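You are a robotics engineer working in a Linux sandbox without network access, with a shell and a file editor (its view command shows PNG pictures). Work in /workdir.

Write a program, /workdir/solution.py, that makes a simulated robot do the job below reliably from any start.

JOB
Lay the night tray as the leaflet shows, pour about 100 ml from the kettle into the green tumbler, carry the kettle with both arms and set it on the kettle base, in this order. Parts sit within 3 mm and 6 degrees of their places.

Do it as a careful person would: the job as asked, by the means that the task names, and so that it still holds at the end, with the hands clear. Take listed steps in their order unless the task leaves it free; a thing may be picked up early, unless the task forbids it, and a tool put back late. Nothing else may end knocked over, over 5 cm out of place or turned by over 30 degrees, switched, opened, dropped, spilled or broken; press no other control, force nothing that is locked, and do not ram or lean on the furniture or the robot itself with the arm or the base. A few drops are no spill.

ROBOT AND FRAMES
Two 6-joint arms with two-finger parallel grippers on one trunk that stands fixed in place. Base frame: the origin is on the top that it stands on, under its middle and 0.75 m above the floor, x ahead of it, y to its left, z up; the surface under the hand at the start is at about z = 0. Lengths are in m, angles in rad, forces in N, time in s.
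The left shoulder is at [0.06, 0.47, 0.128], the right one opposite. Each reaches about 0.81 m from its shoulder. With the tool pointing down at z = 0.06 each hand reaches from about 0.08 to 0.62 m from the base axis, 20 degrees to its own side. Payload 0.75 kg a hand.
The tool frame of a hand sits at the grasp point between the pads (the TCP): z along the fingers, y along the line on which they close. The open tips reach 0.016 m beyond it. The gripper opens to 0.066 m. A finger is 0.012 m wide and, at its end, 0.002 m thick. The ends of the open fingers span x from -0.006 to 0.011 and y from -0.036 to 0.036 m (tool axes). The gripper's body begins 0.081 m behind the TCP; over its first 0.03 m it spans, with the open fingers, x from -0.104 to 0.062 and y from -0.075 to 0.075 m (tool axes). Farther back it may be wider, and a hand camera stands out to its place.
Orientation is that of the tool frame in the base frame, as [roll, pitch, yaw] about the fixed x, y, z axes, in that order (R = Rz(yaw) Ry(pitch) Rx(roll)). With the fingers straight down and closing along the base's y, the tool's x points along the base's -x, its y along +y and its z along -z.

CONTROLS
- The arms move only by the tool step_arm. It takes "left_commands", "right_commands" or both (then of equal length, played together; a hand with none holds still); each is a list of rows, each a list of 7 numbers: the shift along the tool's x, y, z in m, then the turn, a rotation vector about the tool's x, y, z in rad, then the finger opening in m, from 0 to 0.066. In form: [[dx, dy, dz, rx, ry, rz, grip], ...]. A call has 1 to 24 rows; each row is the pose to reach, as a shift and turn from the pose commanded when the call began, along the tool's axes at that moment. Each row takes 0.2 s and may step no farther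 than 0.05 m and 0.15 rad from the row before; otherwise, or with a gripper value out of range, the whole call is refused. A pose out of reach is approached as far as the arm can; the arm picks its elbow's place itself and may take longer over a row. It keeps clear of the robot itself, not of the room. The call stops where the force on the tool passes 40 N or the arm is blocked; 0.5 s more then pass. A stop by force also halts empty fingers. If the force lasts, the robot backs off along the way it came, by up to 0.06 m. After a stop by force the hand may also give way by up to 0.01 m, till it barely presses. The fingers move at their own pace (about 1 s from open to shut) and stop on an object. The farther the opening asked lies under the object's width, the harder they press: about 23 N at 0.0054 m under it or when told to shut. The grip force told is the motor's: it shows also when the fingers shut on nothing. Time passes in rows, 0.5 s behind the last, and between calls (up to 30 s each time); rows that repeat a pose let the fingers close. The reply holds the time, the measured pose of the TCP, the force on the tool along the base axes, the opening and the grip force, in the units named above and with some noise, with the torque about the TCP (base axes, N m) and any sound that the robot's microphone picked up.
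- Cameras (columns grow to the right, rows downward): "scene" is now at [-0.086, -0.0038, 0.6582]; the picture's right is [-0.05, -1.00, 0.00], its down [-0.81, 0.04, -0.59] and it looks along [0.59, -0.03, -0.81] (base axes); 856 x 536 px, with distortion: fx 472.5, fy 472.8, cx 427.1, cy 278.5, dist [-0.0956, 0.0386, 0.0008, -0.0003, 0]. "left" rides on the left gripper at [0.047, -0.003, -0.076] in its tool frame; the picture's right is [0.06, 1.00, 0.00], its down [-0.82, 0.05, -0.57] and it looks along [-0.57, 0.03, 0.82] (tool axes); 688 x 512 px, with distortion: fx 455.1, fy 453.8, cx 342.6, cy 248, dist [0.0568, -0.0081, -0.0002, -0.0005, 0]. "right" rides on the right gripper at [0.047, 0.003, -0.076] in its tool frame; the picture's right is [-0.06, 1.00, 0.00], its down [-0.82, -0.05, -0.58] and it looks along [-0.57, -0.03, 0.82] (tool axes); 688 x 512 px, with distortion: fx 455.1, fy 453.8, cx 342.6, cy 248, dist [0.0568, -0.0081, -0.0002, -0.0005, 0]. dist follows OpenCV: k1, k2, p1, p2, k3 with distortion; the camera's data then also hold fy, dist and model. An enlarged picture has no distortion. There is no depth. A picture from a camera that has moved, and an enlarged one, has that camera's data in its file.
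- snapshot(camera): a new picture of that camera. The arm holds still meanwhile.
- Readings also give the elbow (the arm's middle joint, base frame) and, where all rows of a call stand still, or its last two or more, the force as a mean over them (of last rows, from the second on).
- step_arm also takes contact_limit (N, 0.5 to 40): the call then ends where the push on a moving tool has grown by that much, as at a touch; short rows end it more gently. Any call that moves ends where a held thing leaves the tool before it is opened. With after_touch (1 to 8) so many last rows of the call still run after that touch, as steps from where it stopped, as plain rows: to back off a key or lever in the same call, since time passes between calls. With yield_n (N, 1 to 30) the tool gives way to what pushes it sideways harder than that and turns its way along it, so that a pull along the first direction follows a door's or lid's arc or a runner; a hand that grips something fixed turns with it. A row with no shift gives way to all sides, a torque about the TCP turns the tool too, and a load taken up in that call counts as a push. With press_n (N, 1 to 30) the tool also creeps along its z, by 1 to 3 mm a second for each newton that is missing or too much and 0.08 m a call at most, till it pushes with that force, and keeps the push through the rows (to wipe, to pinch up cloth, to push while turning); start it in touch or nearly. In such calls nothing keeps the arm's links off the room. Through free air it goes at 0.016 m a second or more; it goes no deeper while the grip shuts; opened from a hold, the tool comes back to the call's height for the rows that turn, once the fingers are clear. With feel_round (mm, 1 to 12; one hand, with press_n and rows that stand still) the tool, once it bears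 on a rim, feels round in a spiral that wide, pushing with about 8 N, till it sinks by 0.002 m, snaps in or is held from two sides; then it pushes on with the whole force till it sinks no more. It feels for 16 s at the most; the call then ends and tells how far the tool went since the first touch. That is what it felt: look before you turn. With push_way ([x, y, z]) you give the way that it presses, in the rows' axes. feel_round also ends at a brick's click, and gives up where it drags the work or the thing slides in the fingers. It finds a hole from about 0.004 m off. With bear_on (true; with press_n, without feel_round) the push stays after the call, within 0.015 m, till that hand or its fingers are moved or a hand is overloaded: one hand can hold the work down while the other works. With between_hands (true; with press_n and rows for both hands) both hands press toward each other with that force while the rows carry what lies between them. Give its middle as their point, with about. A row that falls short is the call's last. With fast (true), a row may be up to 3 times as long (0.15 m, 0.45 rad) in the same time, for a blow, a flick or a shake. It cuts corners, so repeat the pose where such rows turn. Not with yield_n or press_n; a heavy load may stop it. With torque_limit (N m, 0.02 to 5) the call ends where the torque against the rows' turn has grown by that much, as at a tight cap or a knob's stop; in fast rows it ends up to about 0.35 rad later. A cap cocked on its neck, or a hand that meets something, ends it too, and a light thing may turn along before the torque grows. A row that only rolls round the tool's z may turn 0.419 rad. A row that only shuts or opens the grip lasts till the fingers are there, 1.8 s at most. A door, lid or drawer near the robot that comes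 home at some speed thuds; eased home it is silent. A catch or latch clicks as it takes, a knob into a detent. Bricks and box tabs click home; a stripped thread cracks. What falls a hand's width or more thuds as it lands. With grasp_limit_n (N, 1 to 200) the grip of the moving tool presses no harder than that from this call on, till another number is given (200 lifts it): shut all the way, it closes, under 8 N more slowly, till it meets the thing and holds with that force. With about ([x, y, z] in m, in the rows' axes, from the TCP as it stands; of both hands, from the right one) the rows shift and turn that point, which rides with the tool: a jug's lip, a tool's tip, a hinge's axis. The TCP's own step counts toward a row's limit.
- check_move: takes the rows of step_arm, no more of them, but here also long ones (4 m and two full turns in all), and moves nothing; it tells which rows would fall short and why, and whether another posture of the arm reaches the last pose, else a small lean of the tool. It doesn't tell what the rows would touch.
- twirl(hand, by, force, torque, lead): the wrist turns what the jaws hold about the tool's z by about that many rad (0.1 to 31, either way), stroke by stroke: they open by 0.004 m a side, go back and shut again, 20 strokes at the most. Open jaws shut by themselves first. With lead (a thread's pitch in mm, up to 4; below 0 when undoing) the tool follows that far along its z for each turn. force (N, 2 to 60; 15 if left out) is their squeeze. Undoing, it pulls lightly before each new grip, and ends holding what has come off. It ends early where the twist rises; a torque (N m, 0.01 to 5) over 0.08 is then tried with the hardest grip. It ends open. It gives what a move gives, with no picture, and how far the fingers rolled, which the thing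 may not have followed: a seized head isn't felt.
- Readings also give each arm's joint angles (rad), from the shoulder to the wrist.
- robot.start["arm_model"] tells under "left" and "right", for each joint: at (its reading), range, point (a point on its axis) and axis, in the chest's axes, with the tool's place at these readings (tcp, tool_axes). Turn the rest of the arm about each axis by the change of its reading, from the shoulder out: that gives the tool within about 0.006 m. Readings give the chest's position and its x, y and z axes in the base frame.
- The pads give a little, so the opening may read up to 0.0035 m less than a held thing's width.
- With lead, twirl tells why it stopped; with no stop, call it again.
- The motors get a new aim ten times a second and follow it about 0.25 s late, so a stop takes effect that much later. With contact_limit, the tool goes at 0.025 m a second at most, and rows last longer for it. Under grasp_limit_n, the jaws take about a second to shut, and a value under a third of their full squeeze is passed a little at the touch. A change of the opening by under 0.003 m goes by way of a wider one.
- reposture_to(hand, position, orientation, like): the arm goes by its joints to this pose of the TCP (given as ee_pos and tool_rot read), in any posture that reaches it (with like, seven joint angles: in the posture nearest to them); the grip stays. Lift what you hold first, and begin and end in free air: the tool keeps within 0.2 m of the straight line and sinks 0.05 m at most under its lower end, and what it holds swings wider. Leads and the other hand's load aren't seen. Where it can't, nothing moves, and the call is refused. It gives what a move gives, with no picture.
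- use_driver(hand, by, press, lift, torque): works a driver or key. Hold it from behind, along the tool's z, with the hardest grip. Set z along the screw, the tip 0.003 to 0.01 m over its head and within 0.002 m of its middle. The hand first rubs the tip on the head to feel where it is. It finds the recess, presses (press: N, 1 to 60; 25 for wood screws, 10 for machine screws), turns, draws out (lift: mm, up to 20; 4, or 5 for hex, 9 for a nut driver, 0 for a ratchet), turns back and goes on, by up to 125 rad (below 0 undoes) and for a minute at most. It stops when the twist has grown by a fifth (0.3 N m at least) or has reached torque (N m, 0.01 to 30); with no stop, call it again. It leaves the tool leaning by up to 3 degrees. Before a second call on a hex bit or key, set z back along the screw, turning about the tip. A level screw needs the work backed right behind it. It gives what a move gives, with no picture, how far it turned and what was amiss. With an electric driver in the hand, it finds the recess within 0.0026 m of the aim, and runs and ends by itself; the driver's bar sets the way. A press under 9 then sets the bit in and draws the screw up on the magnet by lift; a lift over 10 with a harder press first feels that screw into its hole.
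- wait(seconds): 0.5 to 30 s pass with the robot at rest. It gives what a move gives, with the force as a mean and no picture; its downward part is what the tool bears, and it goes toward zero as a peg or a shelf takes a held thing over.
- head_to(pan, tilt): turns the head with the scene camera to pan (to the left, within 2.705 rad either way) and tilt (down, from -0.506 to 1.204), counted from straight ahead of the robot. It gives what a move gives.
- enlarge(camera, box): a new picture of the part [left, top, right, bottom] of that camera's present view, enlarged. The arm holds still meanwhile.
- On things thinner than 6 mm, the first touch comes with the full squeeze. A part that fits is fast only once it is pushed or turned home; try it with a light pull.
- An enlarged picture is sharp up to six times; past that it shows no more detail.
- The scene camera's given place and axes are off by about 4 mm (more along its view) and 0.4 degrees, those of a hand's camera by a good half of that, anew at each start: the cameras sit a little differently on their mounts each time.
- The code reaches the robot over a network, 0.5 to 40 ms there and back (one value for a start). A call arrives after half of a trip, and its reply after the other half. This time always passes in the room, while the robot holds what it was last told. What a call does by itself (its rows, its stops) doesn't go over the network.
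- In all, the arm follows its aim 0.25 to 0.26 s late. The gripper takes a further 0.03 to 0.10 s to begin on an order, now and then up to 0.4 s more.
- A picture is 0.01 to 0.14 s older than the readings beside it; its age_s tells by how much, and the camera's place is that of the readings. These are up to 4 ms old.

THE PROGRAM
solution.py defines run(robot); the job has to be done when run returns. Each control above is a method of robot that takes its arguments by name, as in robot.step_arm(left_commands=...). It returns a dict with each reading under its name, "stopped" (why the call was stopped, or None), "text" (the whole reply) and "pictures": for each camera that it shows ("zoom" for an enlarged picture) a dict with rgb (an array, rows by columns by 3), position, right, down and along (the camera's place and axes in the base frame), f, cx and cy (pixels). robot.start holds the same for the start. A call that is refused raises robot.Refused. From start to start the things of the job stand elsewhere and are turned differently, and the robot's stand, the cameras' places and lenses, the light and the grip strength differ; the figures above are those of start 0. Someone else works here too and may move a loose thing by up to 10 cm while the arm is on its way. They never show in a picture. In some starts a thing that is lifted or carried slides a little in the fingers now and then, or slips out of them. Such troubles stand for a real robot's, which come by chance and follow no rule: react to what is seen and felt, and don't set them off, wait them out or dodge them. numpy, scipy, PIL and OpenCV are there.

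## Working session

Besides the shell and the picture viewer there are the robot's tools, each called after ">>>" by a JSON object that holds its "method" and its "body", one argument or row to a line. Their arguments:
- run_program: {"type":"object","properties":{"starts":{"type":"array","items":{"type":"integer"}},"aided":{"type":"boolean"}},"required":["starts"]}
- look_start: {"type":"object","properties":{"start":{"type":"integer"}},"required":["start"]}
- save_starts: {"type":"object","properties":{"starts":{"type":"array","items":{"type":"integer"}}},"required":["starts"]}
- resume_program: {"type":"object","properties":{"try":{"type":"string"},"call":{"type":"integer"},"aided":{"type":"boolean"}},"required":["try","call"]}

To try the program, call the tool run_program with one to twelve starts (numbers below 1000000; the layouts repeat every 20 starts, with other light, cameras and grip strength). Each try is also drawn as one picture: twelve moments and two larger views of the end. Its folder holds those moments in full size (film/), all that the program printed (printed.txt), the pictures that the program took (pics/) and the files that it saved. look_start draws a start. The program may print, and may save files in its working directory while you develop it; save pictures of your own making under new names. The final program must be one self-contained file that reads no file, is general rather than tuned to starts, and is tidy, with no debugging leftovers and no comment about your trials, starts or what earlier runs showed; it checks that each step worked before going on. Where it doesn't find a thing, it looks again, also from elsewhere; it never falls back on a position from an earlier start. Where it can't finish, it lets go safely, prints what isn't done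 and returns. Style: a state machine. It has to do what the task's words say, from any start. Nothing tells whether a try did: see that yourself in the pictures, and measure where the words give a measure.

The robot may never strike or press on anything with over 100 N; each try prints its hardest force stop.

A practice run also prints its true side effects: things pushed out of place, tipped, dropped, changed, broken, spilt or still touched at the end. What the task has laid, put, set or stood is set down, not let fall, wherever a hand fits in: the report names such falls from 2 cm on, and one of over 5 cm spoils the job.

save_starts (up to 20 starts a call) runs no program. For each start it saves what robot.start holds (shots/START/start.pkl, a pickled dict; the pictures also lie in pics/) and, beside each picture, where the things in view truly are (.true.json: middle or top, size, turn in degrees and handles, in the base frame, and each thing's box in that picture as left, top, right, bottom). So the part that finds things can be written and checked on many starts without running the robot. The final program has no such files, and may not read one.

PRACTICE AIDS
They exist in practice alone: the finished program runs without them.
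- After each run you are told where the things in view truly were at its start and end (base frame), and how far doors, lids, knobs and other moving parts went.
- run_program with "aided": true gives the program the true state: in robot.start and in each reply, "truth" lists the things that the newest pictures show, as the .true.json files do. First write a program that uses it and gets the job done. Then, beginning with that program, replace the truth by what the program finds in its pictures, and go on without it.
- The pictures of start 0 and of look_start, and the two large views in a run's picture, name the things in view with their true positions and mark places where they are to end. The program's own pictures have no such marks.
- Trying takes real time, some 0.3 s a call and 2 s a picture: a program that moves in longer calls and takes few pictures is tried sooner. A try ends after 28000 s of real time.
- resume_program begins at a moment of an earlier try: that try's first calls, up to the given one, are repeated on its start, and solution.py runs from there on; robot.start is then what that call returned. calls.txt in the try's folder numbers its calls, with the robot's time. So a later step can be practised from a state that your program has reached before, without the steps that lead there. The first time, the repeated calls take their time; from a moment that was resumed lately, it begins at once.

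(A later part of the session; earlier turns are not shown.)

```bash
cd /workdir; sed -n 180,360p src/z_job.py
```

```text
        self.eyes.level_head(self.tray, self.view)
        return State.LOOK

    def look(self):
        """Makes sure of where everything is, and of which parts sit in their places."""
        self.park()
        self.view = self.eyes.overview()
        self.on_tray = self.check_seats(self.seek_tray())
        for thing in self.things:
            if thing is self.card and thing.pose is None:
                thing.pose = standing(self.board.pose) @ RACK
            if thing not in [self.tray, *self.on_tray] and not self.eyes.confirm(thing, self.view):
                self.seek(thing)
        return State.CHOOSE if all(arm.is_calibrated for arm in self.rig.arms) else State.CALIBRATE

    def calibrate(self):
        """Learns where an arm truly is from pictures of the tray."""
        arm = next(arm for arm in self.rig.arms if not arm.is_calibrated)
        middle, sightings, miss = self.tray.middle(), [], 1.0
        for q in viewpoints(arm, self.planner, middle):
            self.travel(arm, q)
            self.rig.wait(0.5)
            view = self.eyes.look(arm)
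            found = self.eyes.match_from_afar(self.tray, view)
            if found.quality > GOOD_FIT + 0.1:
                sightings.append((arm.q, self.tray.pose @ inverse(found.pose) @ view.pose, found.information))
                miss = fit_errors(arm, sightings, middle)
        arm.is_calibrated = len(sightings) > 3 and miss < 0.003
        if not arm.is_calibrated:
            arm.errors = np.zeros(18)
        return State.LOOK

    # ------------------------------------------------------------------ laying the tray

    def choose(self):
        """Plans the move of the next part, or of one that is in its way."""
        waiting = [part for part in self.parts if part not in self.laid]
        if not waiting:
            return State.DONE if self.kettle_is_home() and self.is_poured() else State.REACH_KETTLE
        part = waiting[0]
        if part not in self.on_tray:
            self.seek(part)
        self.part, self.move = self.planner.next_move(part, self.seat(part), waiting[1:])
        if not self.move:
            print(f"choose: no way to take the {part.name}")
            return State.LOOK_AGAIN
        self.part.pose = self.move.start
        return State.REACH

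    def look_again(self):
        """A part that no hand can take may have been misread: the head and the hands in turn measure it anew."""
        self.part.pose = None
        if self.doubts % 2:
            self.find_from_hand(self.part, *self.lookouts[self.doubts // 2 % len(self.lookouts)])
        self.doubts += 1
        return State.LOOK

    def reach(self):
        """Brings the open hand before the part, and measures the part from there."""
        arm, part = self.move.arm, self.part
        hover = part.pose @ self.move.grasp @ self.move.roll @ shift(-BACK_OFF * Z)
        arm.grip = part.opening(self.move.grasp)
        self.travel(arm, arm.solve(hover)[0])
        for _ in range(3):
            found = self.eyes.match_before_hand(part, self.eyes.look(arm), self.view)
            if found.quality < GOOD_FIT:
                return State.LOOK
            part.pose = found.pose
            if not is_near(found.pose, self.move.start, 0.018, 12 * DEG):
                return State.LOOK
            hover = part.pose @ self.move.grasp @ self.move.roll @ shift(-BACK_OFF * Z)
            if is_near(arm.tool(), hover, 0.006, 4 * DEG):
                break
            self.rig.slide(arm, hover)
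        self.rig.settle(arm, hover @ shift(0.012 * Z), -0.012 * hover[:3, 2], 0.002)
        return State.GRASP

    def grasp(self):
        """Puts the fingers round the part, makes sure that it still is there, and closes them."""
        arm, part = self.move.arm, self.part
        tool = part.pose @ self.move.grasp @ self.move.roll
        self.rig.settle(arm, tool, -0.01 * tool[:3, 2], 0.0015)
        found = self.eyes.match_resting(part, part.pose, self.eyes.look(arm), 0.002)
        if found.quality < 0.8 * GOOD_FIT:
            raise Trouble(f"the {part.name} is no longer between the fingers")
        self.rig.set_grip([arm], 0.0)
        if not self.feels_part(arm):
            raise Trouble(f"the fingers missed the {part.name}")
        self.hold = self.move.grasp @ shift(origin(inverse(found.pose @ self.move.grasp) @ arm.tool()) * [1, 0, 1])
        return State.NUDGE if part is self.card and part in self.on_tray else State.LIFT

    def lift(self):
        self.withdraw(self.move.arm, LIFT * Z)
        self.check_hold(self.two_views(self.part.shape.size + 0.03))
        return State.CARRY

    def carry(self):
        """Takes the part to above where it goes, as it now lies in the hand."""
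        arm, part = self.move.arm, self.part
        next_up = part is next(other for other in self.parts if other not in self.laid)
        move = self.planner.move(part, self.seat(part) if next_up else None, (arm, self.hold))
        if not move:
            raise Trouble(f"no way to set the {part.name} down")
        self.move = move
        self.travel(arm, arm.solve(shift((LIFT + 0.005) * Z) @ move.goal @ self.hold)[0])
        return State.ALIGN if move.is_final or part.can_stand else State.HAND_OVER

    def hand_over(self):
        """Lets the other hand take the card by its free half."""
        giver, card = self.move.arm, self.part
        self.rig.slide(giver, self.move.goal @ self.hold)
        self.check_hold(self.two_views(card.shape.size + 0.03))
        taking = self.planner.take_over(card, card.pose, self.seat(card), giver, self.hold)
        if not taking:
            raise Trouble("the other hand cannot take the card")
        taker, tool = taking.arm, card.pose @ taking.grasp
        taker.grip = card.opening(taking.grasp)
        self.travel(taker, taker.solve(tool @ shift(-BACK_OFF * Z))[0])
        self.rig.settle(taker, tool @ shift(-0.04 * Z), -0.012 * tool[:3, 2], 0.002)
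        self.rig.settle(taker, tool, -0.01 * tool[:3, 2], 0.0015)
        self.rig.set_grip([taker], 0.0)
        is_taken, leaving = self.feels_part(taker), taker
        if is_taken:
            self.move, self.hold, leaving = taking, inverse(card.pose) @ taker.tool(), giver
        self.rig.set_grip([leaving], card.opening(taking.grasp))
        self.withdraw(leaving, -BACK_OFF * leaving.tool()[:3, 2])
        self.travel(leaving, parked(leaving))
        return State.LIFT if is_taken else State.CARRY

    def way_down(self, goal):
        """Tool poses that lead from above a part's goal down to it, by the way that the arm reaches best."""
        if not self.move.is_final or self.part is self.card:
            return shift(np.outer(mm(24 if self.move.is_final else 12, -3), Z)) @ goal @ self.hold
        ways = self.part.ways_in(goal) @ self.hold
        rooms = self.move.arm.solve(shift(0.012 * Z) @ ways[:, 0])[1]
        return ways[np.minimum(rooms, 0.15).argmax()]

    def measure_goal(self, views):
        """Where the part has to go, as this hand's camera sees it; None if the tray has been moved."""
        if not self.move.is_final:
            return self.move.goal
        found = self.eyes.match(self.tray, self.tray.pose, views, ([0.004, 0.004, 0.0015], [0.004, 0.004, 0.03]),
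                                (0.006, 0.003, 0.002, 0.001))
        if found.quality < GOOD_FIT:
            return None
        found.anchor_views()
        return found.pose @ inverse(self.tray.pose) @ self.move.goal

    def align(self):
        """Measures part and tray in the same pictures, until the part hangs right over its place."""
        arm = self.move.arm
        self.goal = self.move.goal
        for attempt in range(4):
            hover = self.way_down(self.goal)[0]
            self.rig.slide(arm, shift(0.012 * Z) @ hover)
            views = self.two_views(0.1)
            self.goal = self.measure_goal(views)
            if self.goal is None:
                self.withdraw(arm, 0.01 * Z)
                self.travel(arm, parked(arm))
                self.view = self.eyes.overview()
                self.seek_tray()
                return State.CARRY
            self.check_hold(views)
            if is_near(self.way_down(self.goal)[0], hover, 0.004, 3 * DEG):
                break
        return State.SLOT if self.part is self.card else State.INSERT

    def insert(self):
        """Lowers the part into its place, and checks that it went home."""
        arm = self.move.arm
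        hover, *way = self.way_down(self.goal)
        self.rig.settle(arm, hover, 0.01 * Z)
        for tool in way:
            self.rig.slide(arm, tool, 0.003)
        height = origin(self.goal @ self.hold)[2] + 0.0035
        if origin(arm.tool())[2] > height and self.move.is_final:
            self.rig.play({arm: arm.solve(self.part.wiggle(self.goal) @ self.hold)[0]})
        is_home = origin(arm.tool())[2] < height
        views = self.two_views(0.1)
        goal = self.measure_goal(views)
```

```bash
cd /workdir; cat src/b_robot.py src/g_planner.py
```

```text
# ---------------------------------------------------------------------------------- the arms

UPPER_ARM, FOREARM, HAND = mm(59.55, 0, 300), 0.3, 0.1997
REACH = 0.594
JOINT_LOW = np.array([-2.0, -1.1, 0.25, -2.85, 0.22, -3.0])
JOINT_HIGH = np.array([2.0, 1.18, 2.75, 2.85, 2.14, 3.0])
LEAST_ROOM = -0.1  # the limits above keep a margin, and this much of it may be used up
OPEN = 0.066

# A joint rests off its aim by its give times its load, and trails it by its drag.
GIVE = mm(6.3, 2.3, 1.6, 14, 10, 70)
DRAG = mm(0.8, 4.5, 1.2, 1.2, 1.5, 1.0)
DRAG_BY_LOAD = mm(0.5, 1.2, 0.8, 1, 1, 0)

# Cuts through a finger in mm: z, least x, greatest x, inner y and outer y beyond the half opening.
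FINGER = np.array([(16, -4, 9, 0, 2), (5, -8, 11, 1, 7), (-6, -12, 13, 2, 13), (-19, -18, 16, 3, 20),
                   (-34, -25, 19, 5, 26), (-52, -33, 28, 7, 28), (-77, -33, 28, 7, 28)]) * MM
HAND_SOLIDS = [block(68, 150, -103, -77, x=-4), block(20, 20, -98, -78, x=53),
               block(82, 56, -142, -98, x=-79)]
HAND_HULL = [block(60, 122, -77, 16)] + HAND_SOLIDS
SHUT_HAND = [block(26, 30, -12, 16), block(44, 56, -34, -12, x=-3), block(62, 60, -77, -34, x=-2)] + HAND_SOLIDS
HAND_POINTS = np.vstack([solid.points(0.03) for solid in HAND_SOLIDS])
MAST = drum(22, 0, 700)
TRUNK = [MAST, drum(45, 0, 30)] + [
    solid.at(shift([0.06, y, 0])) for y in (-0.47, 0.47) for solid in (drum(115, 0, 20), drum(65, 0, 160))]


def fingers(opening):
    """Corner points of both fingers in the tool frame, as [finger, cut, corner]."""
    z, x0, x1, inner, outer = FINGER.T
    one = np.stack([np.stack([x, y + opening / 2, z], -1) for x in (x0, x1) for y in (inner, outer)], 1)
    return np.stack([one, one * [1, -1, 1]])


def finger_points(opening):
    """Points on the outside of both fingers."""
    cuts = fingers(opening)
    cuts = np.concatenate([cuts, (cuts[:, 1:] + cuts[:, :-1]) / 2], 1)
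    return np.concatenate([cuts, cuts[:, :, 1::2].mean(2, keepdims=True)], 2).reshape(-1, 3)


def camera_pose(picture):
    """The camera's frame: x to the right, y downward and z along its view."""
    return frame(np.array(picture["position"]), picture["along"], picture["down"])


def ideal_links(q):
    """The frames of the six joints and of the tool, seen from the shoulder."""
    waist = spin(Z, q[..., 0])
    upper = waist @ spin(Y, q[..., 1])
    fore = upper @ shift(UPPER_ARM) @ spin(Y, q[..., 2] - math.pi / 2)
    rolled = fore @ shift(FOREARM * X) @ spin(X, q[..., 3])
    bent = rolled @ spin(Y, q[..., 4])
    hand = bent @ spin(X, q[..., 5])
    tool = hand @ shift(HAND * X) @ spin(Y, math.pi / 2)
    return np.stack([waist, upper, fore, rolled, bent, hand, tool], -3)


def ideal_joints(tool):
    """The joint angles that bring the tool there (wrist bent downward), and the arm's stretch."""
    wrist = origin(tool) - HAND * tool[..., :3, 2]
    upper, stretch = norm(UPPER_ARM), norm(wrist)
    crook = math.atan2(UPPER_ARM[0], UPPER_ARM[2])
    at_shoulder = np.arccos(np.clip((upper ** 2 + stretch ** 2 - FOREARM ** 2) / (2 * upper * stretch), -1, 1))
    at_elbow = np.arccos(np.clip((upper ** 2 + FOREARM ** 2 - stretch ** 2) / (2 * upper * FOREARM), -1, 1))
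    q0 = heading(wrist)
    q1 = np.arccos(wrist[..., 2] / stretch) - at_shoulder - crook
    q2 = math.pi - at_elbow + crook
    m = spin(Y, math.pi / 2 - q1 - q2) @ spin(Z, -q0) @ tool @ spin(Y, -math.pi / 2)
    return np.stack([q0, q1, q2, np.arctan2(m[..., 1, 0], -m[..., 2, 0]), np.arccos(np.clip(m[..., 0, 0], -1, 1)),
                     np.arctan2(m[..., 0, 1], m[..., 0, 2])], -1), stretch


class Arm:
    """One arm: what its motors read, where it truly is, and what it was last told."""

    def __init__(self, side):
        self.side = side
        self.sign = 1 if side == "right" else -1
        self.shoulder = shift([0.06, -0.47 * self.sign, 0.128])
        self.errors = np.zeros(18)  # of the joints' zeros, of the arm's mount and of its camera's mount
        self.q = self.reading = self.mount = self.told = self.aim = None
        self.way = np.ones(6)
        self.trim = np.zeros(6)
        self.load = np.zeros(3)
        self.grip = self.width = OPEN
        self.is_calibrated = False
        self.has_stopped = False  # if so, what it was last told is only roughly known

    def read(self, reply):
        angles = np.array(reply[self.side + "_joint angles"])
        self.q = angles[[0, 1, 3, 4, 5, 6]] * [self.sign, 1, 1, self.sign, 1, self.sign]
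        self.refine(shift(reply[self.side + "_ee_pos"]) @ spin(
            Rotation.from_euler("xyz", reply[self.side + "_tool_rot"]).as_rotvec()))
        self.width = reply[self.side + "_grip_width"]

    def refine(self, reading):
        """The tool's pose is read more finely than the joints."""
        self.reading = reading
        exact = ideal_joints(inverse(self.shoulder) @ reading)[0]
        if np.abs(exact - self.q).max() < 0.03:
            self.q = exact

    def ideal_tool(self, q):
        return self.shoulder @ ideal_links(q)[..., 6, :, :]

    def links(self, q, errors=None):
        errors = self.errors if errors is None else errors
        return self.shoulder @ twist(errors[6:12]) @ ideal_links(q + errors[:6])

    def tool(self, q=None):
        return self.links(self.q if q is None else q)[..., 6, :, :]

    def camera(self, q, errors=None):
        errors = self.errors if errors is None else errors
        return self.links(q, errors)[..., 6, :, :] @ self.mount @ twist(errors[12:])

    def solids(self):
        """The arm as it stands, from the fingers to the upper arm."""
        links = self.links(self.q)
        shoulder, elbow, wrist, tip = origin(links)[[0, 2, 3, 6]]
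        limbs = [drum(38, 0, norm(b - a) / MM).at(frame(a, b - a, links[0, :3, 1]))
                 for a, b in ((wrist, (wrist + tip) / 2), (elbow, wrist), (shoulder, elbow))]
        return [solid.at(links[6]) for solid in HAND_HULL] + limbs

    def hulls(self):
        """Sets of points whose convex hulls cover the arm."""
        tips = placed(self.tool(), fingers(self.width).reshape(-1, 3)).reshape(2, -1, 3)
        return [*tips] + [solid.points() for solid in self.solids()[1:]]

    def solve(self, tool):
        """Joint readings for true tool poses, and how far (rad) they keep from the arm's limits."""
        q, stretch = ideal_joints(inverse(self.shoulder @ twist(self.errors[6:12])) @ tool)
        q = q - self.errors[:6]
        room = np.minimum(q - JOINT_LOW, JOINT_HIGH - q).min(-1)
        elbow_out = -np.sin(q[..., 1] + 0.2) * np.sin(q[..., 0]) * self.sign * 0.3
        return q, np.minimum.reduce([room, (REACH - stretch) * 10, (0.09 - elbow_out) * 10])

    def gaps(self, q, tips, solids, keep_out=()):
        """How far the arm, and points that ride with its tool, keep from the solids and the desk.

        Only those points may enter what the arm has to keep out of. The robot itself keeps the hand from
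        its mast, and goes by the readings for that."""
        links = self.links(q)
        shoulder, elbow, wrist, tip = (origin(links[..., k, :, :])[..., None, :] for k in (0, 2, 3, 6))
        limbs = [a + (b - a) * np.linspace(start, end, count)[:, None] for a, b, start, end, count in
                 ((wrist, tip, 0, 0.36, 3), (elbow, wrist, 0, 0.88, 8), (shoulder, elbow, 0.55, 0.85, 3))]
        tool, avoided = links[..., 6, :, :], [*solids, *keep_out]
        return np.minimum.reduce([
            np.minimum(clearance(points, others, radius), points[..., 2].min(-1) - radius) for points, others, radius in
            ((placed(tool, tips), solids, 0.0), (placed(tool, HAND_POINTS), avoided, 0.005),
             (np.concatenate(limbs, -2), avoided, 0.045), (placed(self.ideal_tool(q), HAND_POINTS), [MAST], 0.007))])

    def torques(self, q, load):
        """What the arm's weight and a load on its tool put on each joint."""
        links = np.moveaxis(self.links(q), -3, 0)
        at = origin(links)
        axes = np.array([links[k, ..., :3, axis] for k, axis in enumerate((2, 1, 1, 0, 1, 0))])
        torque = dot(np.cross(at[6] - at[:6], load), axes)
        for start, end, share, weight, joints in ((1, 2, 0.74, 7.8, 2), (2, 3, 0.49, 10.9, 3), (3, 6, 0.52, 11, 5)):
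            middle = at[start] + share * (at[end] - at[start])
            torque[:joints] += dot(np.cross(middle - at[:joints], -weight * Z), axes[:joints])
        return np.moveaxis(torque, 0, -1)

    def command(self, q):
        """The pose to ask for so that the soft joints go on to q."""
        moved = np.abs(q - self.aim) > 0.0015
        self.way = np.where(moved, np.sign(q - self.aim), self.way)
        self.aim = np.where(moved, q, self.aim)
        torque = self.torques(q, self.load)
        return self.ideal_tool(q + self.trim - GIVE * torque + self.way * (DRAG + DRAG_BY_LOAD * np.abs(torque)))

    def line(self, tool, step):
        """Joint readings along the straight way to a tool pose, in steps of about this length.

        An arm that stands close to a limit may still move, as long as it comes hardly closer."""
        start = self.tool(self.aim)
        way = untwist(inverse(start) @ tool)
        count = max(1, math.ceil(max(norm(way[:3]), 0.2 * norm(way[3:])) / step))
        q, room = self.solve(between(start, tool, count))
        if room.min() < min(LEAST_ROOM, self.solve(start)[1] - 0.05):
            raise Trouble(f"the {self.side} arm cannot reach along that line")
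        return list(q)


class Rig:
    """Moves the arms along lists of joint readings."""

    def __init__(self, robot):
        self.robot = robot
        self.left, self.right = self.arms = Arm("left"), Arm("right")
        self.take(robot.start)
        for arm in self.arms:
            arm.told, arm.aim = arm.reading, arm.q
            arm.mount = inverse(arm.reading) @ camera_pose(robot.start["pictures"][arm.side])

    def take(self, reply):
        self.reply = reply
        for arm in self.arms:
            arm.read(reply)

    def other(self, arm):
        return self.left if arm is self.right else self.right

    def wait(self, seconds):
        self.take(self.robot.wait(seconds=seconds))

    def reposture(self, arm, q):
        """Goes by the joints; afterwards the commanded pose is known exactly."""
        pose = arm.ideal_tool(q)
        like = np.insert(q * [arm.sign, 1, 1, arm.sign, 1, arm.sign], 2, 0.0)
        self.take(self.robot.reposture_to(
            hand=arm.side, position=origin(pose).tolist(), like=like.tolist(),
            orientation=Rotation.from_matrix(pose[:3, :3]).as_euler("xyz").tolist()))
        arm.told, arm.aim, arm.has_stopped = pose, q, False

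    def play(self, paths, **options):
        """Runs {arm: list of joint readings}, one a row; the lists are equally long."""
        arms = list(paths)
        poses = [[arm.told for arm in arms]]
        for step in zip(*paths.values()):
            targets = [arm.command(q) for arm, q in zip(arms, step)]
            ways = untwist(inverse(np.array(poses[-1])) @ np.array(targets))
            count = 1 + int(max(norm(ways[:, :3]).max() / 0.048, norm(ways[:, 3:]).max() / 0.14))
            poses += zip(*(between(a, b, count) for a, b in zip(poses[-1], targets)))
        poses = np.array(poses[1:])
        for part in np.array_split(poses, math.ceil(len(poses) / 24)):
            rows = {}
            for k, arm in enumerate(arms):
                steps = untwist(inverse(arm.told) @ part[:, k])
                rows[arm.side + "_commands"] = np.c_[steps, np.full(len(steps), arm.grip)].tolist()
                arm.told = part[-1, k]
            self.take(self.robot.step_arm(**rows, **options))
            if self.reply["stopped"] or "out of reach" in self.reply["text"]:
                for arm in arms:
                    arm.told, arm.aim, arm.has_stopped = arm.reading, arm.q, True
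                raise Trouble(self.reply["stopped"] or "an arm fell short of its pose")

    def slide(self, arm, tool, step=0.012, **options):
        """Moves the tool straight to a pose."""
        self.play({arm: arm.line(tool, step)}, **options)

    def settle(self, arm, tool, back, tolerance=0.0013):
        """Moves the tool to a pose, and comes anew from a step back until it no longer ends off to one side."""
        for attempt in range(4):
            if attempt:
                self.slide(arm, shift(back) @ tool, 0.006)
            self.slide(arm, tool, 0.003 if norm(origin(arm.tool()) - origin(tool)) < 0.02 else 0.006)
            miss = origin(arm.tool()) - origin(tool)
            short = unit(back) * dot(miss, unit(back))
            arm.trim += 0.6 * (arm.solve(shift(short) @ tool)[0] - arm.q).clip(-0.03, 0.03)
            if norm(miss - short) < tolerance:
                break

    def swing(self, goals):
        """Moves {arm: joint readings} evenly by the joints, starting and ending gently."""
        span = max(np.abs((q - arm.aim) * [1.6, 1.6, 1.2, 0.8, 0.9, 0.7]).max() for arm, q in goals.items())
        share = np.linspace(0, 1, 3 + int(span / 0.075))[1:]
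        share -= 0.12 * np.sin(2 * math.pi * share)
        for arm in goals:
            arm.trim *= 0
        self.play({arm: [arm.aim + s * (q - arm.aim) for s in share] for arm, q in goals.items()})

    def set_grip(self, arms, opening, **options):
        """Moves only the fingers, and waits till they are there."""
        for arm in arms:
            arm.grip = opening
        rows = {arm.side + "_commands": [[0, 0, 0, 0, 0, 0, opening]] * 3 for arm in arms}
        self.take(self.robot.step_arm(**rows, **options))
        for _ in range(4):
            before = [arm.width for arm in arms]
            self.wait(0.5)
            if max(abs(arm.width - width) for arm, width in zip(arms, before)) < 0.0006:
                break


# ---------------------------------------------------------------------------------- planning

BACK_OFF, LIFT = 0.055, 0.04
STAGE_COST, EASY = 1.5, 3.0
ROLLS = np.array([0, -12, 12, -24, 24]) * DEG  # a part that is pinched this much askew rights itself
# The sides and the back of the desk hold the room's own things; hands and arms keep out of there.
CLUTTER = [Solid(mm(150, -900, 0), mm(700, -360, 81)), Solid(mm(450, -900, 0), mm(700, -570, 215)),
           Solid(mm(310, 250, 0), mm(700, 900, 102)), Solid(mm(310, 350, 0), mm(700, 900, 210)),
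           Solid(mm(620, -900, 0), mm(900, 900, 900))]
FREE_DESK = np.array([(x, y, 0) for x in np.arange(0.1, 0.41, 0.025) for y in np.arange(-0.28, 0.21, 0.025)])
DETOURS = np.array([(aside, inward, up) for up in (0, 0.03, 0.07, 0.12, 0.19, 0.28)
                    for aside, inward in ((0, 0), (0, 0.06), (0, 0.13), (0.07, 0.02), (-0.07, 0.02))][1:])

MEETING_POSES = shift([(x, y, 0.1) for x in (0.25, 0.32) for y in (-0.08, 0, 0.08)]) @ spin(Z, -math.pi / 2)

Move = collections.namedtuple("Move", "cost arm start grasp roll goal is_final")


def hand_down(arm, x, side, z, pitch=0):
    return arm.solve(frame(np.array([x, -side * arm.sign, z]), -Z, Y) @ spin(Y, pitch * DEG))[0]


def parked(arm):
    return hand_down(arm, 0.22, 0.38, 0.33)


class Planner:
    """Chooses grasps and ways that keep clear of all that is known to be there."""

    def __init__(self, rig, things):
        self.rig, self.things = rig, things

    def obstacles(self, arm=None, leave_out=()):
        solids = [solid for thing in self.things if thing not in leave_out for solid in thing.solids()]
        return solids + TRUNK + (self.rig.other(arm).solids() if arm else [])

    def route(self, arm, goal, held=None):
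        """Postures that lead to a goal by the joints: straight if that is free, else by way of others."""
        tips = finger_points(arm.width)
        if held:
            tips = np.vstack([tips, placed(inverse(arm.tool()) @ held.pose, held.points)])
        solids = self.obstacles(arm, [held]) + CLUTTER[-1:]
        nodes = [arm.aim, goal, parked(arm)]
        for tool in arm.tool(np.array(nodes[:2])):
            inward = frame(np.zeros(3), Z, (origin(arm.shoulder) - origin(tool)) * [1, 1, 0])
            q, room = arm.solve(shift(turned(inward, DETOURS)) @ tool)
            nodes += list(q[room > 0])
        nodes = np.array(nodes)
        tcps, gaps = origin(arm.tool(nodes)), arm.gaps(nodes, tips, solids, CLUTTER)
        lengths = np.abs(nodes[:, None] - nodes).max(-1) + 3 * norm(tcps[:, None] - tcps) + 0.15

        @functools.cache
        def least_gap(a, b):
            share = np.linspace(0, 1, 2 + int(lengths[a, b] / 0.06))[:, None]
            return arm.gaps(nodes[a] + share * (nodes[b] - nodes[a]), tips, solids, CLUTTER).min()

        for margin in (0.045, 0.025, 0.012, 0.005):
            needs = np.minimum(margin, np.r_[gaps[:2] - 0.003, np.full(len(nodes) - 2, margin)])
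            open_legs = lengths * np.outer(gaps > needs, gaps > needs)
            for _ in range(250):
                onward = dijkstra(open_legs, indices=1, return_predecessors=True)[1]
                if onward[0] < 0:
                    break
                way = [0]
                while way[-1] != 1:
                    way.append(onward[way[-1]])
                legs = sorted(zip(way, way[1:]), key=lambda leg: gaps[list(leg)].min())
                closed = next(((a, b) for a, b in legs if least_gap(a, b) < min(needs[a], needs[b])), None)
                if not closed:
                    return nodes[way[1:]]
                open_legs[closed] = open_legs[closed[::-1]] = 0
        raise Trouble(f"no free way for the {arm.side} arm")

    @staticmethod
    def costs(arm, part, poses, grasps, solids, rolls=(0.0,)):
        """How awkward it is to take or leave a part with each grasp, as [pose or roll, turn, grasp]."""
        tools = np.array(poses)[:, None, None] @ part.turns[:, None] @ grasps @ spin(X, rolls)[:, None, None]
        costs = np.full(tools.shape[:3], np.inf)
        chosen = (tools[..., 2, 2] < -0.2) & (np.abs(tools[..., 2, 1]) < (0.45 if len(poses) == 1 else 0.1))
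        tools = tools[chosen]
        q, room = arm.solve(np.array([tools, tools @ shift(-0.4 * BACK_OFF * Z), tools @ shift(-BACK_OFF * Z),
                                      shift(LIFT * Z) @ tools]))
        room = np.minimum(room.min(0), 0.6 - np.abs(q - q[0]).max((0, 2)))
        chosen[chosen], tools, q, room = room > 0, tools[room > 0], q[:, room > 0], room[room > 0]
        if len(tools):
            tips = np.array([finger_points(opening) for opening in part.opening(grasps)])[chosen.nonzero()[2]]
            gaps = arm.gaps(q, tips, solids, CLUTTER).min(0)
            cost = (0.06 / (room + 0.05) + 0.004 / gaps + 2.5 * (1 + tools[:, 2, 2]) + 4 * tools[:, 2, 1] ** 2
                    + 0.03 * q[0, :, 5] ** 2 + 0.4 * (clearance(placed(tools, tips), CLUTTER) < 0))
            costs[chosen] = np.where(gaps > 0.0015, cost, np.inf)
        return costs

    @staticmethod
    def stages(part, solids):
        """Poses on free spots of the desk where a part can be left and taken anew."""
        gaps = np.minimum(clearance(FREE_DESK[:, None] + 0.004 * Z, solids + CLUTTER) - part.shape.size, 0.05)
        spots = []
        while len(spots) < 8 and gaps.max() > 0.012:
            spots.append(FREE_DESK[(gaps - 0.1 * norm(FREE_DESK - [0.25, 0, 0])).argmax()])
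            gaps[norm(FREE_DESK - spots[-1]) < 0.08] = -1
        stances = yaws(360 / len(part.turns), 30)
        if lean(part.pose) > 45 * DEG:
            stances = np.concatenate([stances, combined(yaws(360, 45), [spin(X, math.pi / 2)])])
        return [pose for spot in spots for pose in part.resting(spot, stances)]

    def next_move(self, part, seat, others):
        """The part and its next move; or, if others hem it in, one of them and its move out of the way."""
        move = self.move(part, seat)
        crowds = (crowd for count in (1, 2, 3) for crowd in itertools.combinations(others, count))
        for crowd in () if move else crowds:
            if self.move(part, seat, leave_out=crowd):
                moves = [(other, self.move(other, None)) for other in crowd]
                if any(move for _, move in moves):
                    return min((pair for pair in moves if pair[1]), key=lambda pair: pair[1].cost)
        return part, move

    def move(self, part, seat, held=None, leave_out=()):
        """The next move toward a part's seat (with no seat: out of the way), or None.

        held is (arm, grasp) once the part is in a hand."""
        solids = {arm: self.obstacles(arm, [part, *leave_out]) for arm in self.rig.arms}
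        seats = [] if seat is None else [seat]
        move = self.best_move(part, seats, [], held, solids)
        if (not move or move.cost > EASY) and part.can_stand:
            move = self.best_move(part, seats, self.stages(part, self.obstacles(None, [part])), held, solids)
        elif seats and not move:
            move = self.pass_on(part, seat, held, solids)
        return move

    def pass_on(self, card, seat, held, solids):
        """The move by which one hand brings the card to where the other can take it over, or None."""
        plans = []
        for giver, pose in itertools.product(held[:1] if held else self.rig.arms, MEETING_POSES):
            by_near_end = card.only(giver.sign * card.grasps[:, 0, 3] > 0.01, card.pose)
            giving = self.best_move(by_near_end, [], [pose], held, {giver: solids[giver]})
            taking = giving and self.take_over(card, pose, seat, giver, giving.grasp)
            if taking:
                plans.append(giving._replace(cost=giving.cost + STAGE_COST + taking.cost))
        return min(plans, key=lambda move: move.cost, default=None)

    def take_over(self, card, pose, seat, giver, hold):
        """The other hand's move from the card's free end to its seat, or None."""
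        hand = np.vstack([finger_points(0.02), HAND_POINTS])
        is_free = clearance(placed(inverse(hold) @ card.grasps, hand), SHUT_HAND) > 0.01
        if not is_free.any():
            return None
        solids = {self.rig.other(giver): self.obstacles(None, [card])}
        return self.best_move(card.only(is_free, pose), [seat], [], None, solids)

    def best_move(self, part, seats, stages, held, solids):
        """The first move of the cheapest way to a seat; solids holds the obstacles for each arm that may help."""
        goals, best = seats + stages, None
        if not goals:
            return None
        tables = {arm: self.costs(arm, part, goals, part.grasps, solids[arm]) for arm in solids}
        table = np.hstack([costs.min(1) + part.grasp_costs / 2 for costs in tables.values()])
        to_come = np.r_[np.zeros(len(seats)), np.full(len(stages), np.inf if seats else 0.0)]
        for _ in range(2):
            to_come = np.minimum(to_come, STAGE_COST + (table + (table + to_come[:, None]).min(0)).min(1))
        for arm in held[:1] if held else solids:
            if held:
                grasps, taking, to_come = held[1][None], np.zeros((1, 1, 1)), np.minimum(to_come, 50)
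                leaving = self.costs(arm, part, goals, grasps, solids[arm])
            else:
                grasps, leaving, rolls = part.grasps, tables[arm], ROLLS if part.can_stand else ROLLS[:1]
                taking = self.costs(arm, part, [part.pose], grasps, solids[arm], rolls)
                taking += part.grasp_costs + 14 * rolls[:, None, None] ** 2
            total = taking.min((0, 1)) + leaving + to_come[:, None, None]
            goal, turn, chosen = np.unravel_index(total.argmin(), total.shape)
            roll, first_turn = np.unravel_index(taking[..., chosen].argmin(), taking.shape[:2])
            if total.min() < (best.cost if best else np.inf):
                best = Move(total.min(), arm, part.pose @ part.turns[first_turn], grasps[chosen], spin(X, ROLLS[roll]),
                            goals[goal] @ part.turns[turn], goal < len(seats))
        return best
```

```bash
cd /workdir; cat runs/027_start149/printed.txt; ls runs/027_start149; ls runs/027_start149/pics | wc -l; wc -l runs/027_start149/calls.txt; tail -130 runs/027_start149/calls.txt | cut -c1-200; cat dev/k18.py
```

```text
carry: stopped in row 7 (left hand): the held thing left the tool; the commanded pose is now the measured one
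grasp: an arm fell short of its pose
grasp: an arm fell short of its pose
reach: an arm fell short of its pose
reach: an arm fell short of its pose
grasp: an arm fell short of its pose
reach: an arm fell short of its pose
reach: an arm fell short of its pose
reach: an arm fell short of its pose
grasp: an arm fell short of its pose
grasp: an arm fell short of its pose
Not done: laying the tumbler, pouring 100 ml, carrying the kettle and setting it on its base
calls.txt
film
film.png
pics
printed.txt
solution.py
244
361 runs/027_start149/calls.txt
232 364.9 s snapshot
233 367.4 s step_arm
234 368.8 s step_arm
235 369.8 s wait
236 370.9 s step_arm
237 371.9 s wait
238 373.8 s step_arm
239 378.2 s step_arm
240 382.6 s step_arm
241 383.3 s reposture_to
242 383.3 s snapshot
243 383.3 s enlarge
244 383.9 s enlarge
245 389.0 s step_arm
246 392.3 s step_arm
247 392.3 s snapshot
248 394.6 s step_arm
249 395.9 s step_arm
250 396.9 s wait
251 398.0 s step_arm
252 399.0 s wait
253 401.0 s step_arm
254 404.5 s step_arm
255 407.9 s step_arm
256 408.6 s reposture_to
257 408.6 s snapshot
258 408.6 s enlarge
259 409.2 s enlarge
260 415.9 s step_arm
261 416.9 s wait
262 418.1 s step_arm
263 419.1 s wait
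264 421.0 s step_arm
265 425.6 s step_arm
266 426.3 s reposture_to
267 426.3 s snapshot
268 426.4 s enlarge
269 426.9 s enlarge
270 432.9 s step_arm
271 437.4 s step_arm
272 437.4 s snapshot
273 439.3 s step_arm
274 440.3 s wait
275 441.4 s step_arm
276 442.4 s wait
277 443.6 s step_arm
278 448.1 s step_arm
279 452.6 s step_arm
280 453.4 s reposture_to
281 453.4 s snapshot
282 453.4 s enlarge
283 454.0 s enlarge
284 459.1 s step_arm
285 462.4 s step_arm
286 462.4 s snapshot
287 464.8 s step_arm
288 465.9 s step_arm
289 466.9 s wait
290 468.0 s step_arm
291 469.1 s wait
292 471.0 s step_arm
293 474.5 s step_arm
294 477.9 s step_arm
295 478.6 s reposture_to
296 478.6 s snapshot
297 478.6 s enlarge
298 479.2 s enlarge
299 485.0 s step_arm
300 488.6 s step_arm
301 489.6 s wait
302 490.7 s step_arm
303 491.7 s wait
304 493.7 s step_arm
305 497.5 s step_arm
306 501.2 s step_arm
307 501.9 s reposture_to
308 502.0 s snapshot
309 502.0 s enlarge
310 502.4 s enlarge
311 509.0 s step_arm
312 509.0 s snapshot
313 510.9 s step_arm
314 511.9 s wait
315 513.0 s step_arm
316 514.1 s wait
317 516.0 s step_arm
318 520.6 s step_arm
319 521.3 s reposture_to
320 521.3 s snapshot
321 521.4 s enlarge
322 521.9 s enlarge
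323 527.3 s step_arm
324 530.9 s step_arm
325 531.9 s wait
326 533.0 s step_arm
327 534.0 s wait
328 535.9 s step_arm
329 539.8 s step_arm
330 543.5 s step_arm
331 544.2 s reposture_to
332 544.2 s snapshot
333 544.3 s enlarge
334 544.8 s enlarge
335 550.9 s step_arm
336 555.2 s step_arm
337 555.3 s snapshot
338 557.6 s step_arm
339 558.8 s step_arm
340 559.8 s wait
341 560.9 s step_arm
342 561.9 s wait
343 563.8 s step_arm
344 568.2 s step_arm
345 572.5 s step_arm
346 573.3 s reposture_to
347 573.3 s snapshot
348 573.3 s enlarge
349 573.8 s enlarge
350 578.6 s step_arm
351 582.0 s step_arm
352 582.0 s snapshot
353 584.5 s step_arm
354 585.2 s step_arm
355 586.2 s wait
356 587.3 s step_arm
357 588.4 s wait
358 590.3 s step_arm
359 593.6 s step_arm
360 596.8 s step_arm
361 597.5 s reposture_to
# independent look at the water: tray zooms before and after the pour (arms parked), with 70/100/130 ml marks
import sys,glob,json
sys.path.insert(0,'/workdir/dev')
exec(open('/workdir/dev/solution_022.py').read())
import importlib; D=importlib.import_module(sys.argv[2] if len(sys.argv)>2 else 'k17').D
from scipy.optimize import brentq
tiles=[]
for s,d in D.items():
    run=f'/workdir/runs/{sys.argv[1]}_start{s}'
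    js=sorted([j for j in glob.glob(run+'/pics/*.json') if 'true' not in j],key=lambda j:int(j.split('/')[-1].split('_')[0]))
    trays=[js[k+1] for k in range(1,len(js)-1) if js[k].endswith('scene.json') and js[k+1].endswith('zoom.json')]
    num=lambda j:int(j.split('/')[-1].split('_')[0])
    def load(j):
        p=json.load(open(j));p['rgb']=cv2.imread(j[:-5]+'.png')[:,:,::-1];return View(p)
    gaps=np.diff([num(j) for j in trays]); k=max(range(len(gaps)),key=lambda k:gaps[k]+0*k)
    a,b=load(trays[k]),load(trays[-1])
    guess=shift(mm(*d[1],5))
    def fit(v):
        ms=[Match(TUMBLER_SHAPE,shift(mm(x,y,0))@guess,[v],([.006,.006,.002],.01),(.006,.004,.003,.002,.001),.016,np.eye(4)) for x in(-6,0,6) for y in(-6,0,6)]
        return max(ms,key=lambda m:m.quality).pose
    pa,pb=fit(a),fit(b)
    def crop(v,p):
        c=v.project(placed(p,mm(0,0,55)));g=v.grain(origin(p));u=np.mgrid[-70:70:.4,-44:44:.4]*MM/g
        return v.sample(np.dstack([c[0]+u[1],c[1]+u[0]]),1.0),lambda pts:(v.project(pts)-c)*g/MM/.4+[110,175]
    (ia,_),(ib,to)=crop(a,pa),crop(b,pb)
    bl=lambda i:np.log(i[...,2]+4)-np.log(i[...,1]+4)
    diff=np.clip(128+(bl(ib)-bl(ia))*600,0,255).astype(np.uint8); diff=np.dstack(3*[cv2.GaussianBlur(diff,(0,0),2)])
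    ang=heading(origin(pb)-origin(b.pose))+np.linspace(-80,80,41)*DEG; arc=np.c_[np.cos(ang),np.sin(ang),0*ang]
    for ml,col in((70,(255,0,0)),(100,(0,255,0)),(130,(0,0,255))):
        z=brentq(lambda z:millilitres(z)-ml,.011,.11); px=to(origin(pb)+arc*np.interp(z,*BORE)+z*Z)
        for u in px[::4]: cv2.circle(diff,tuple(np.int32(u)),2,col,-1)
    im=np.clip(ib[...,::-1]*110/ib.mean(),0,255).astype(np.uint8); t=np.hstack([im,diff]); cv2.putText(t,str(s),(4,22),0,.8,(0,255,255),2); tiles.append(t)
while len(tiles)%4: tiles.append(0*tiles[0])
cv2.imwrite('/workdir/v/a.png',np.vstack([np.hstack(tiles[k:k+4]) for k in range(0,len(tiles),4)]))
```

```bash
cd /workdir; cat > dev/d159.py <<'E'
D={159:((225,112,-102),(240,185))}
E
python dev/k18.py 027 d159; cp v/a.png v/a159.png; cat dev/rl.py; ls runs/027_start149/pics | tail -60 | tr '\n' ' '; sed -n 340,520p runs/027_start159/calls.txt | head -0; wc -l runs/027_start159/calls.txt; cat dev/m5.py
```

```text
# run library: load dumped fits/states of a traced run
exec(open("/workdir/dev/lib.py").read())
__name__='__main__'
exec(open('/workdir/dev/trace.py').read())
def R(run):return glob.glob(f'/workdir/runs/{run}*')[0]
def get(run,pat):
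    f=sorted(glob.glob(f'{R(run)}/st/{pat}*'))[0];o=undump(f)
    fresh={t.name:t for t in make_things()}
    for t in (o[0].things if isinstance(o[0],Eyes) else o[1].things):t.__dict__.update({k:v for k,v in fresh[t.name].__dict__.items() if k!='pose'})
    return o
def calls(run):return pickle.load(open(R(run)+'/calls.pkl','rb'))
def view_at(run,k,job):
    C={c[0]:c for c in calls(run)}
    js=[j for j in glob.glob(R(run)+'/pics/*.json') if not j.endswith('true.json') and not j.split('/')[-1].startswith('000')];js.sort(key=lambda j:int(j.split('/')[-1].split('_')[0]))
    p=json.load(open(js[[c for c in sorted(C) if C[c][1] in('snapshot','enlarge')].index(k)]));p['rgb']=cv2.imread(f'{R(run)}/vw/{k:04d}.png')[:,:,::-1];v=View(p);v.pose=v.pose@job.eyes.scene_error;return v
def last_tray_zoom(run,n):return max(c[0] for c in calls(run) if c[0]<=n and c[1]=='snapshot' and c[2]['camera']=='scene')+1
282_right.json 282_right.png 293_scene.json 293_scene.png 294_zoom.json 294_zoom.png 295_zoom.json 295_zoom.png 303_scene.json 303_scene.png 304_zoom.json 304_zoom.png 305_zoom.json 305_zoom.png 308_right.json 308_right.png 318_scene.json 318_scene.png 319_zoom.json 319_zoom.png 320_zoom.json 320_zoom.png 323_right.json 323_right.png 334_scene.json 334_scene.png 335_zoom.json 335_zoom.png 336_zoom.json 336_zoom.png 346_scene.json 346_scene.png 347_zoom.json 347_zoom.png 348_zoom.json 348_zoom.png 350_right.json 350_right.png 358_scene.json 358_scene.png 359_zoom.json 359_zoom.png 360_zoom.json 360_zoom.png 370_scene.json 370_scene.png 371_zoom.json 371_zoom.png 372_zoom.json 372_zoom.png 375_right.json 375_right.png 386_scene.json 386_scene.png 387_zoom.json 387_zoom.png 388_zoom.json 388_zoom.png 391_right.json 391_right.png 541 runs/027_start159/calls.txt
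exec(open('/workdir/dev/rl.py').read())
np.set_printoptions(precision=1)
run=sys.argv[1]
js=sorted([f for f in glob.glob(R(run)+'/pics/*.json') if not f.endswith('true.json')],key=lambda f:int(f.split('/')[-1].split('_')[0]))
def pic(f):
    p=json.load(open(f));p['rgb']=cv2.imread(f[:-5]+'.png')[:,:,::-1];return p
things=make_things();kettle=things[3];eyes=Eyes(None,things)
o=truth(int(run.split('start')[1])%20)['kettle base'];spot=np.r_[o['centre'][:2],0]
names=[f.split('/')[-1] for f in js];first=None;ims=[]
for i,f in enumerate(js):
    if 'scene' not in names[i]:continue
    for g in js[i+1:i+9]:
        if 'zoom' not in g:break
        v=View(pic(g))
        if norm(v.project(spot+.1*Z)-[428,268])<70:
            m=eyes.match_near(kettle,v,spot,.025) if first is None else eyes.match(kettle,first,[v],kettle.looseness,(.012,.006,.003,.0015))
            m=eyes.match(kettle,standing(m.pose),[v],kettle.looseness,(.006,.003,.002,.001),retries=8)
            first=m.pose if first is None else first
            print(g.split('/')[-1],f'q{m.quality:.2f}',(origin(m.pose)-origin(first))*1e3,untwist(inverse(first)@m.pose)[3:]/DEG)
            ims.append(around(v,np.clip(v.rgb[:,:,::-1]*1.8,0,255).astype(np.uint8),origin(first)+.03*Z,.22,400,g.split('/')[-1]))
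montage(ims[1:13],'v/a.png',4,None)
```

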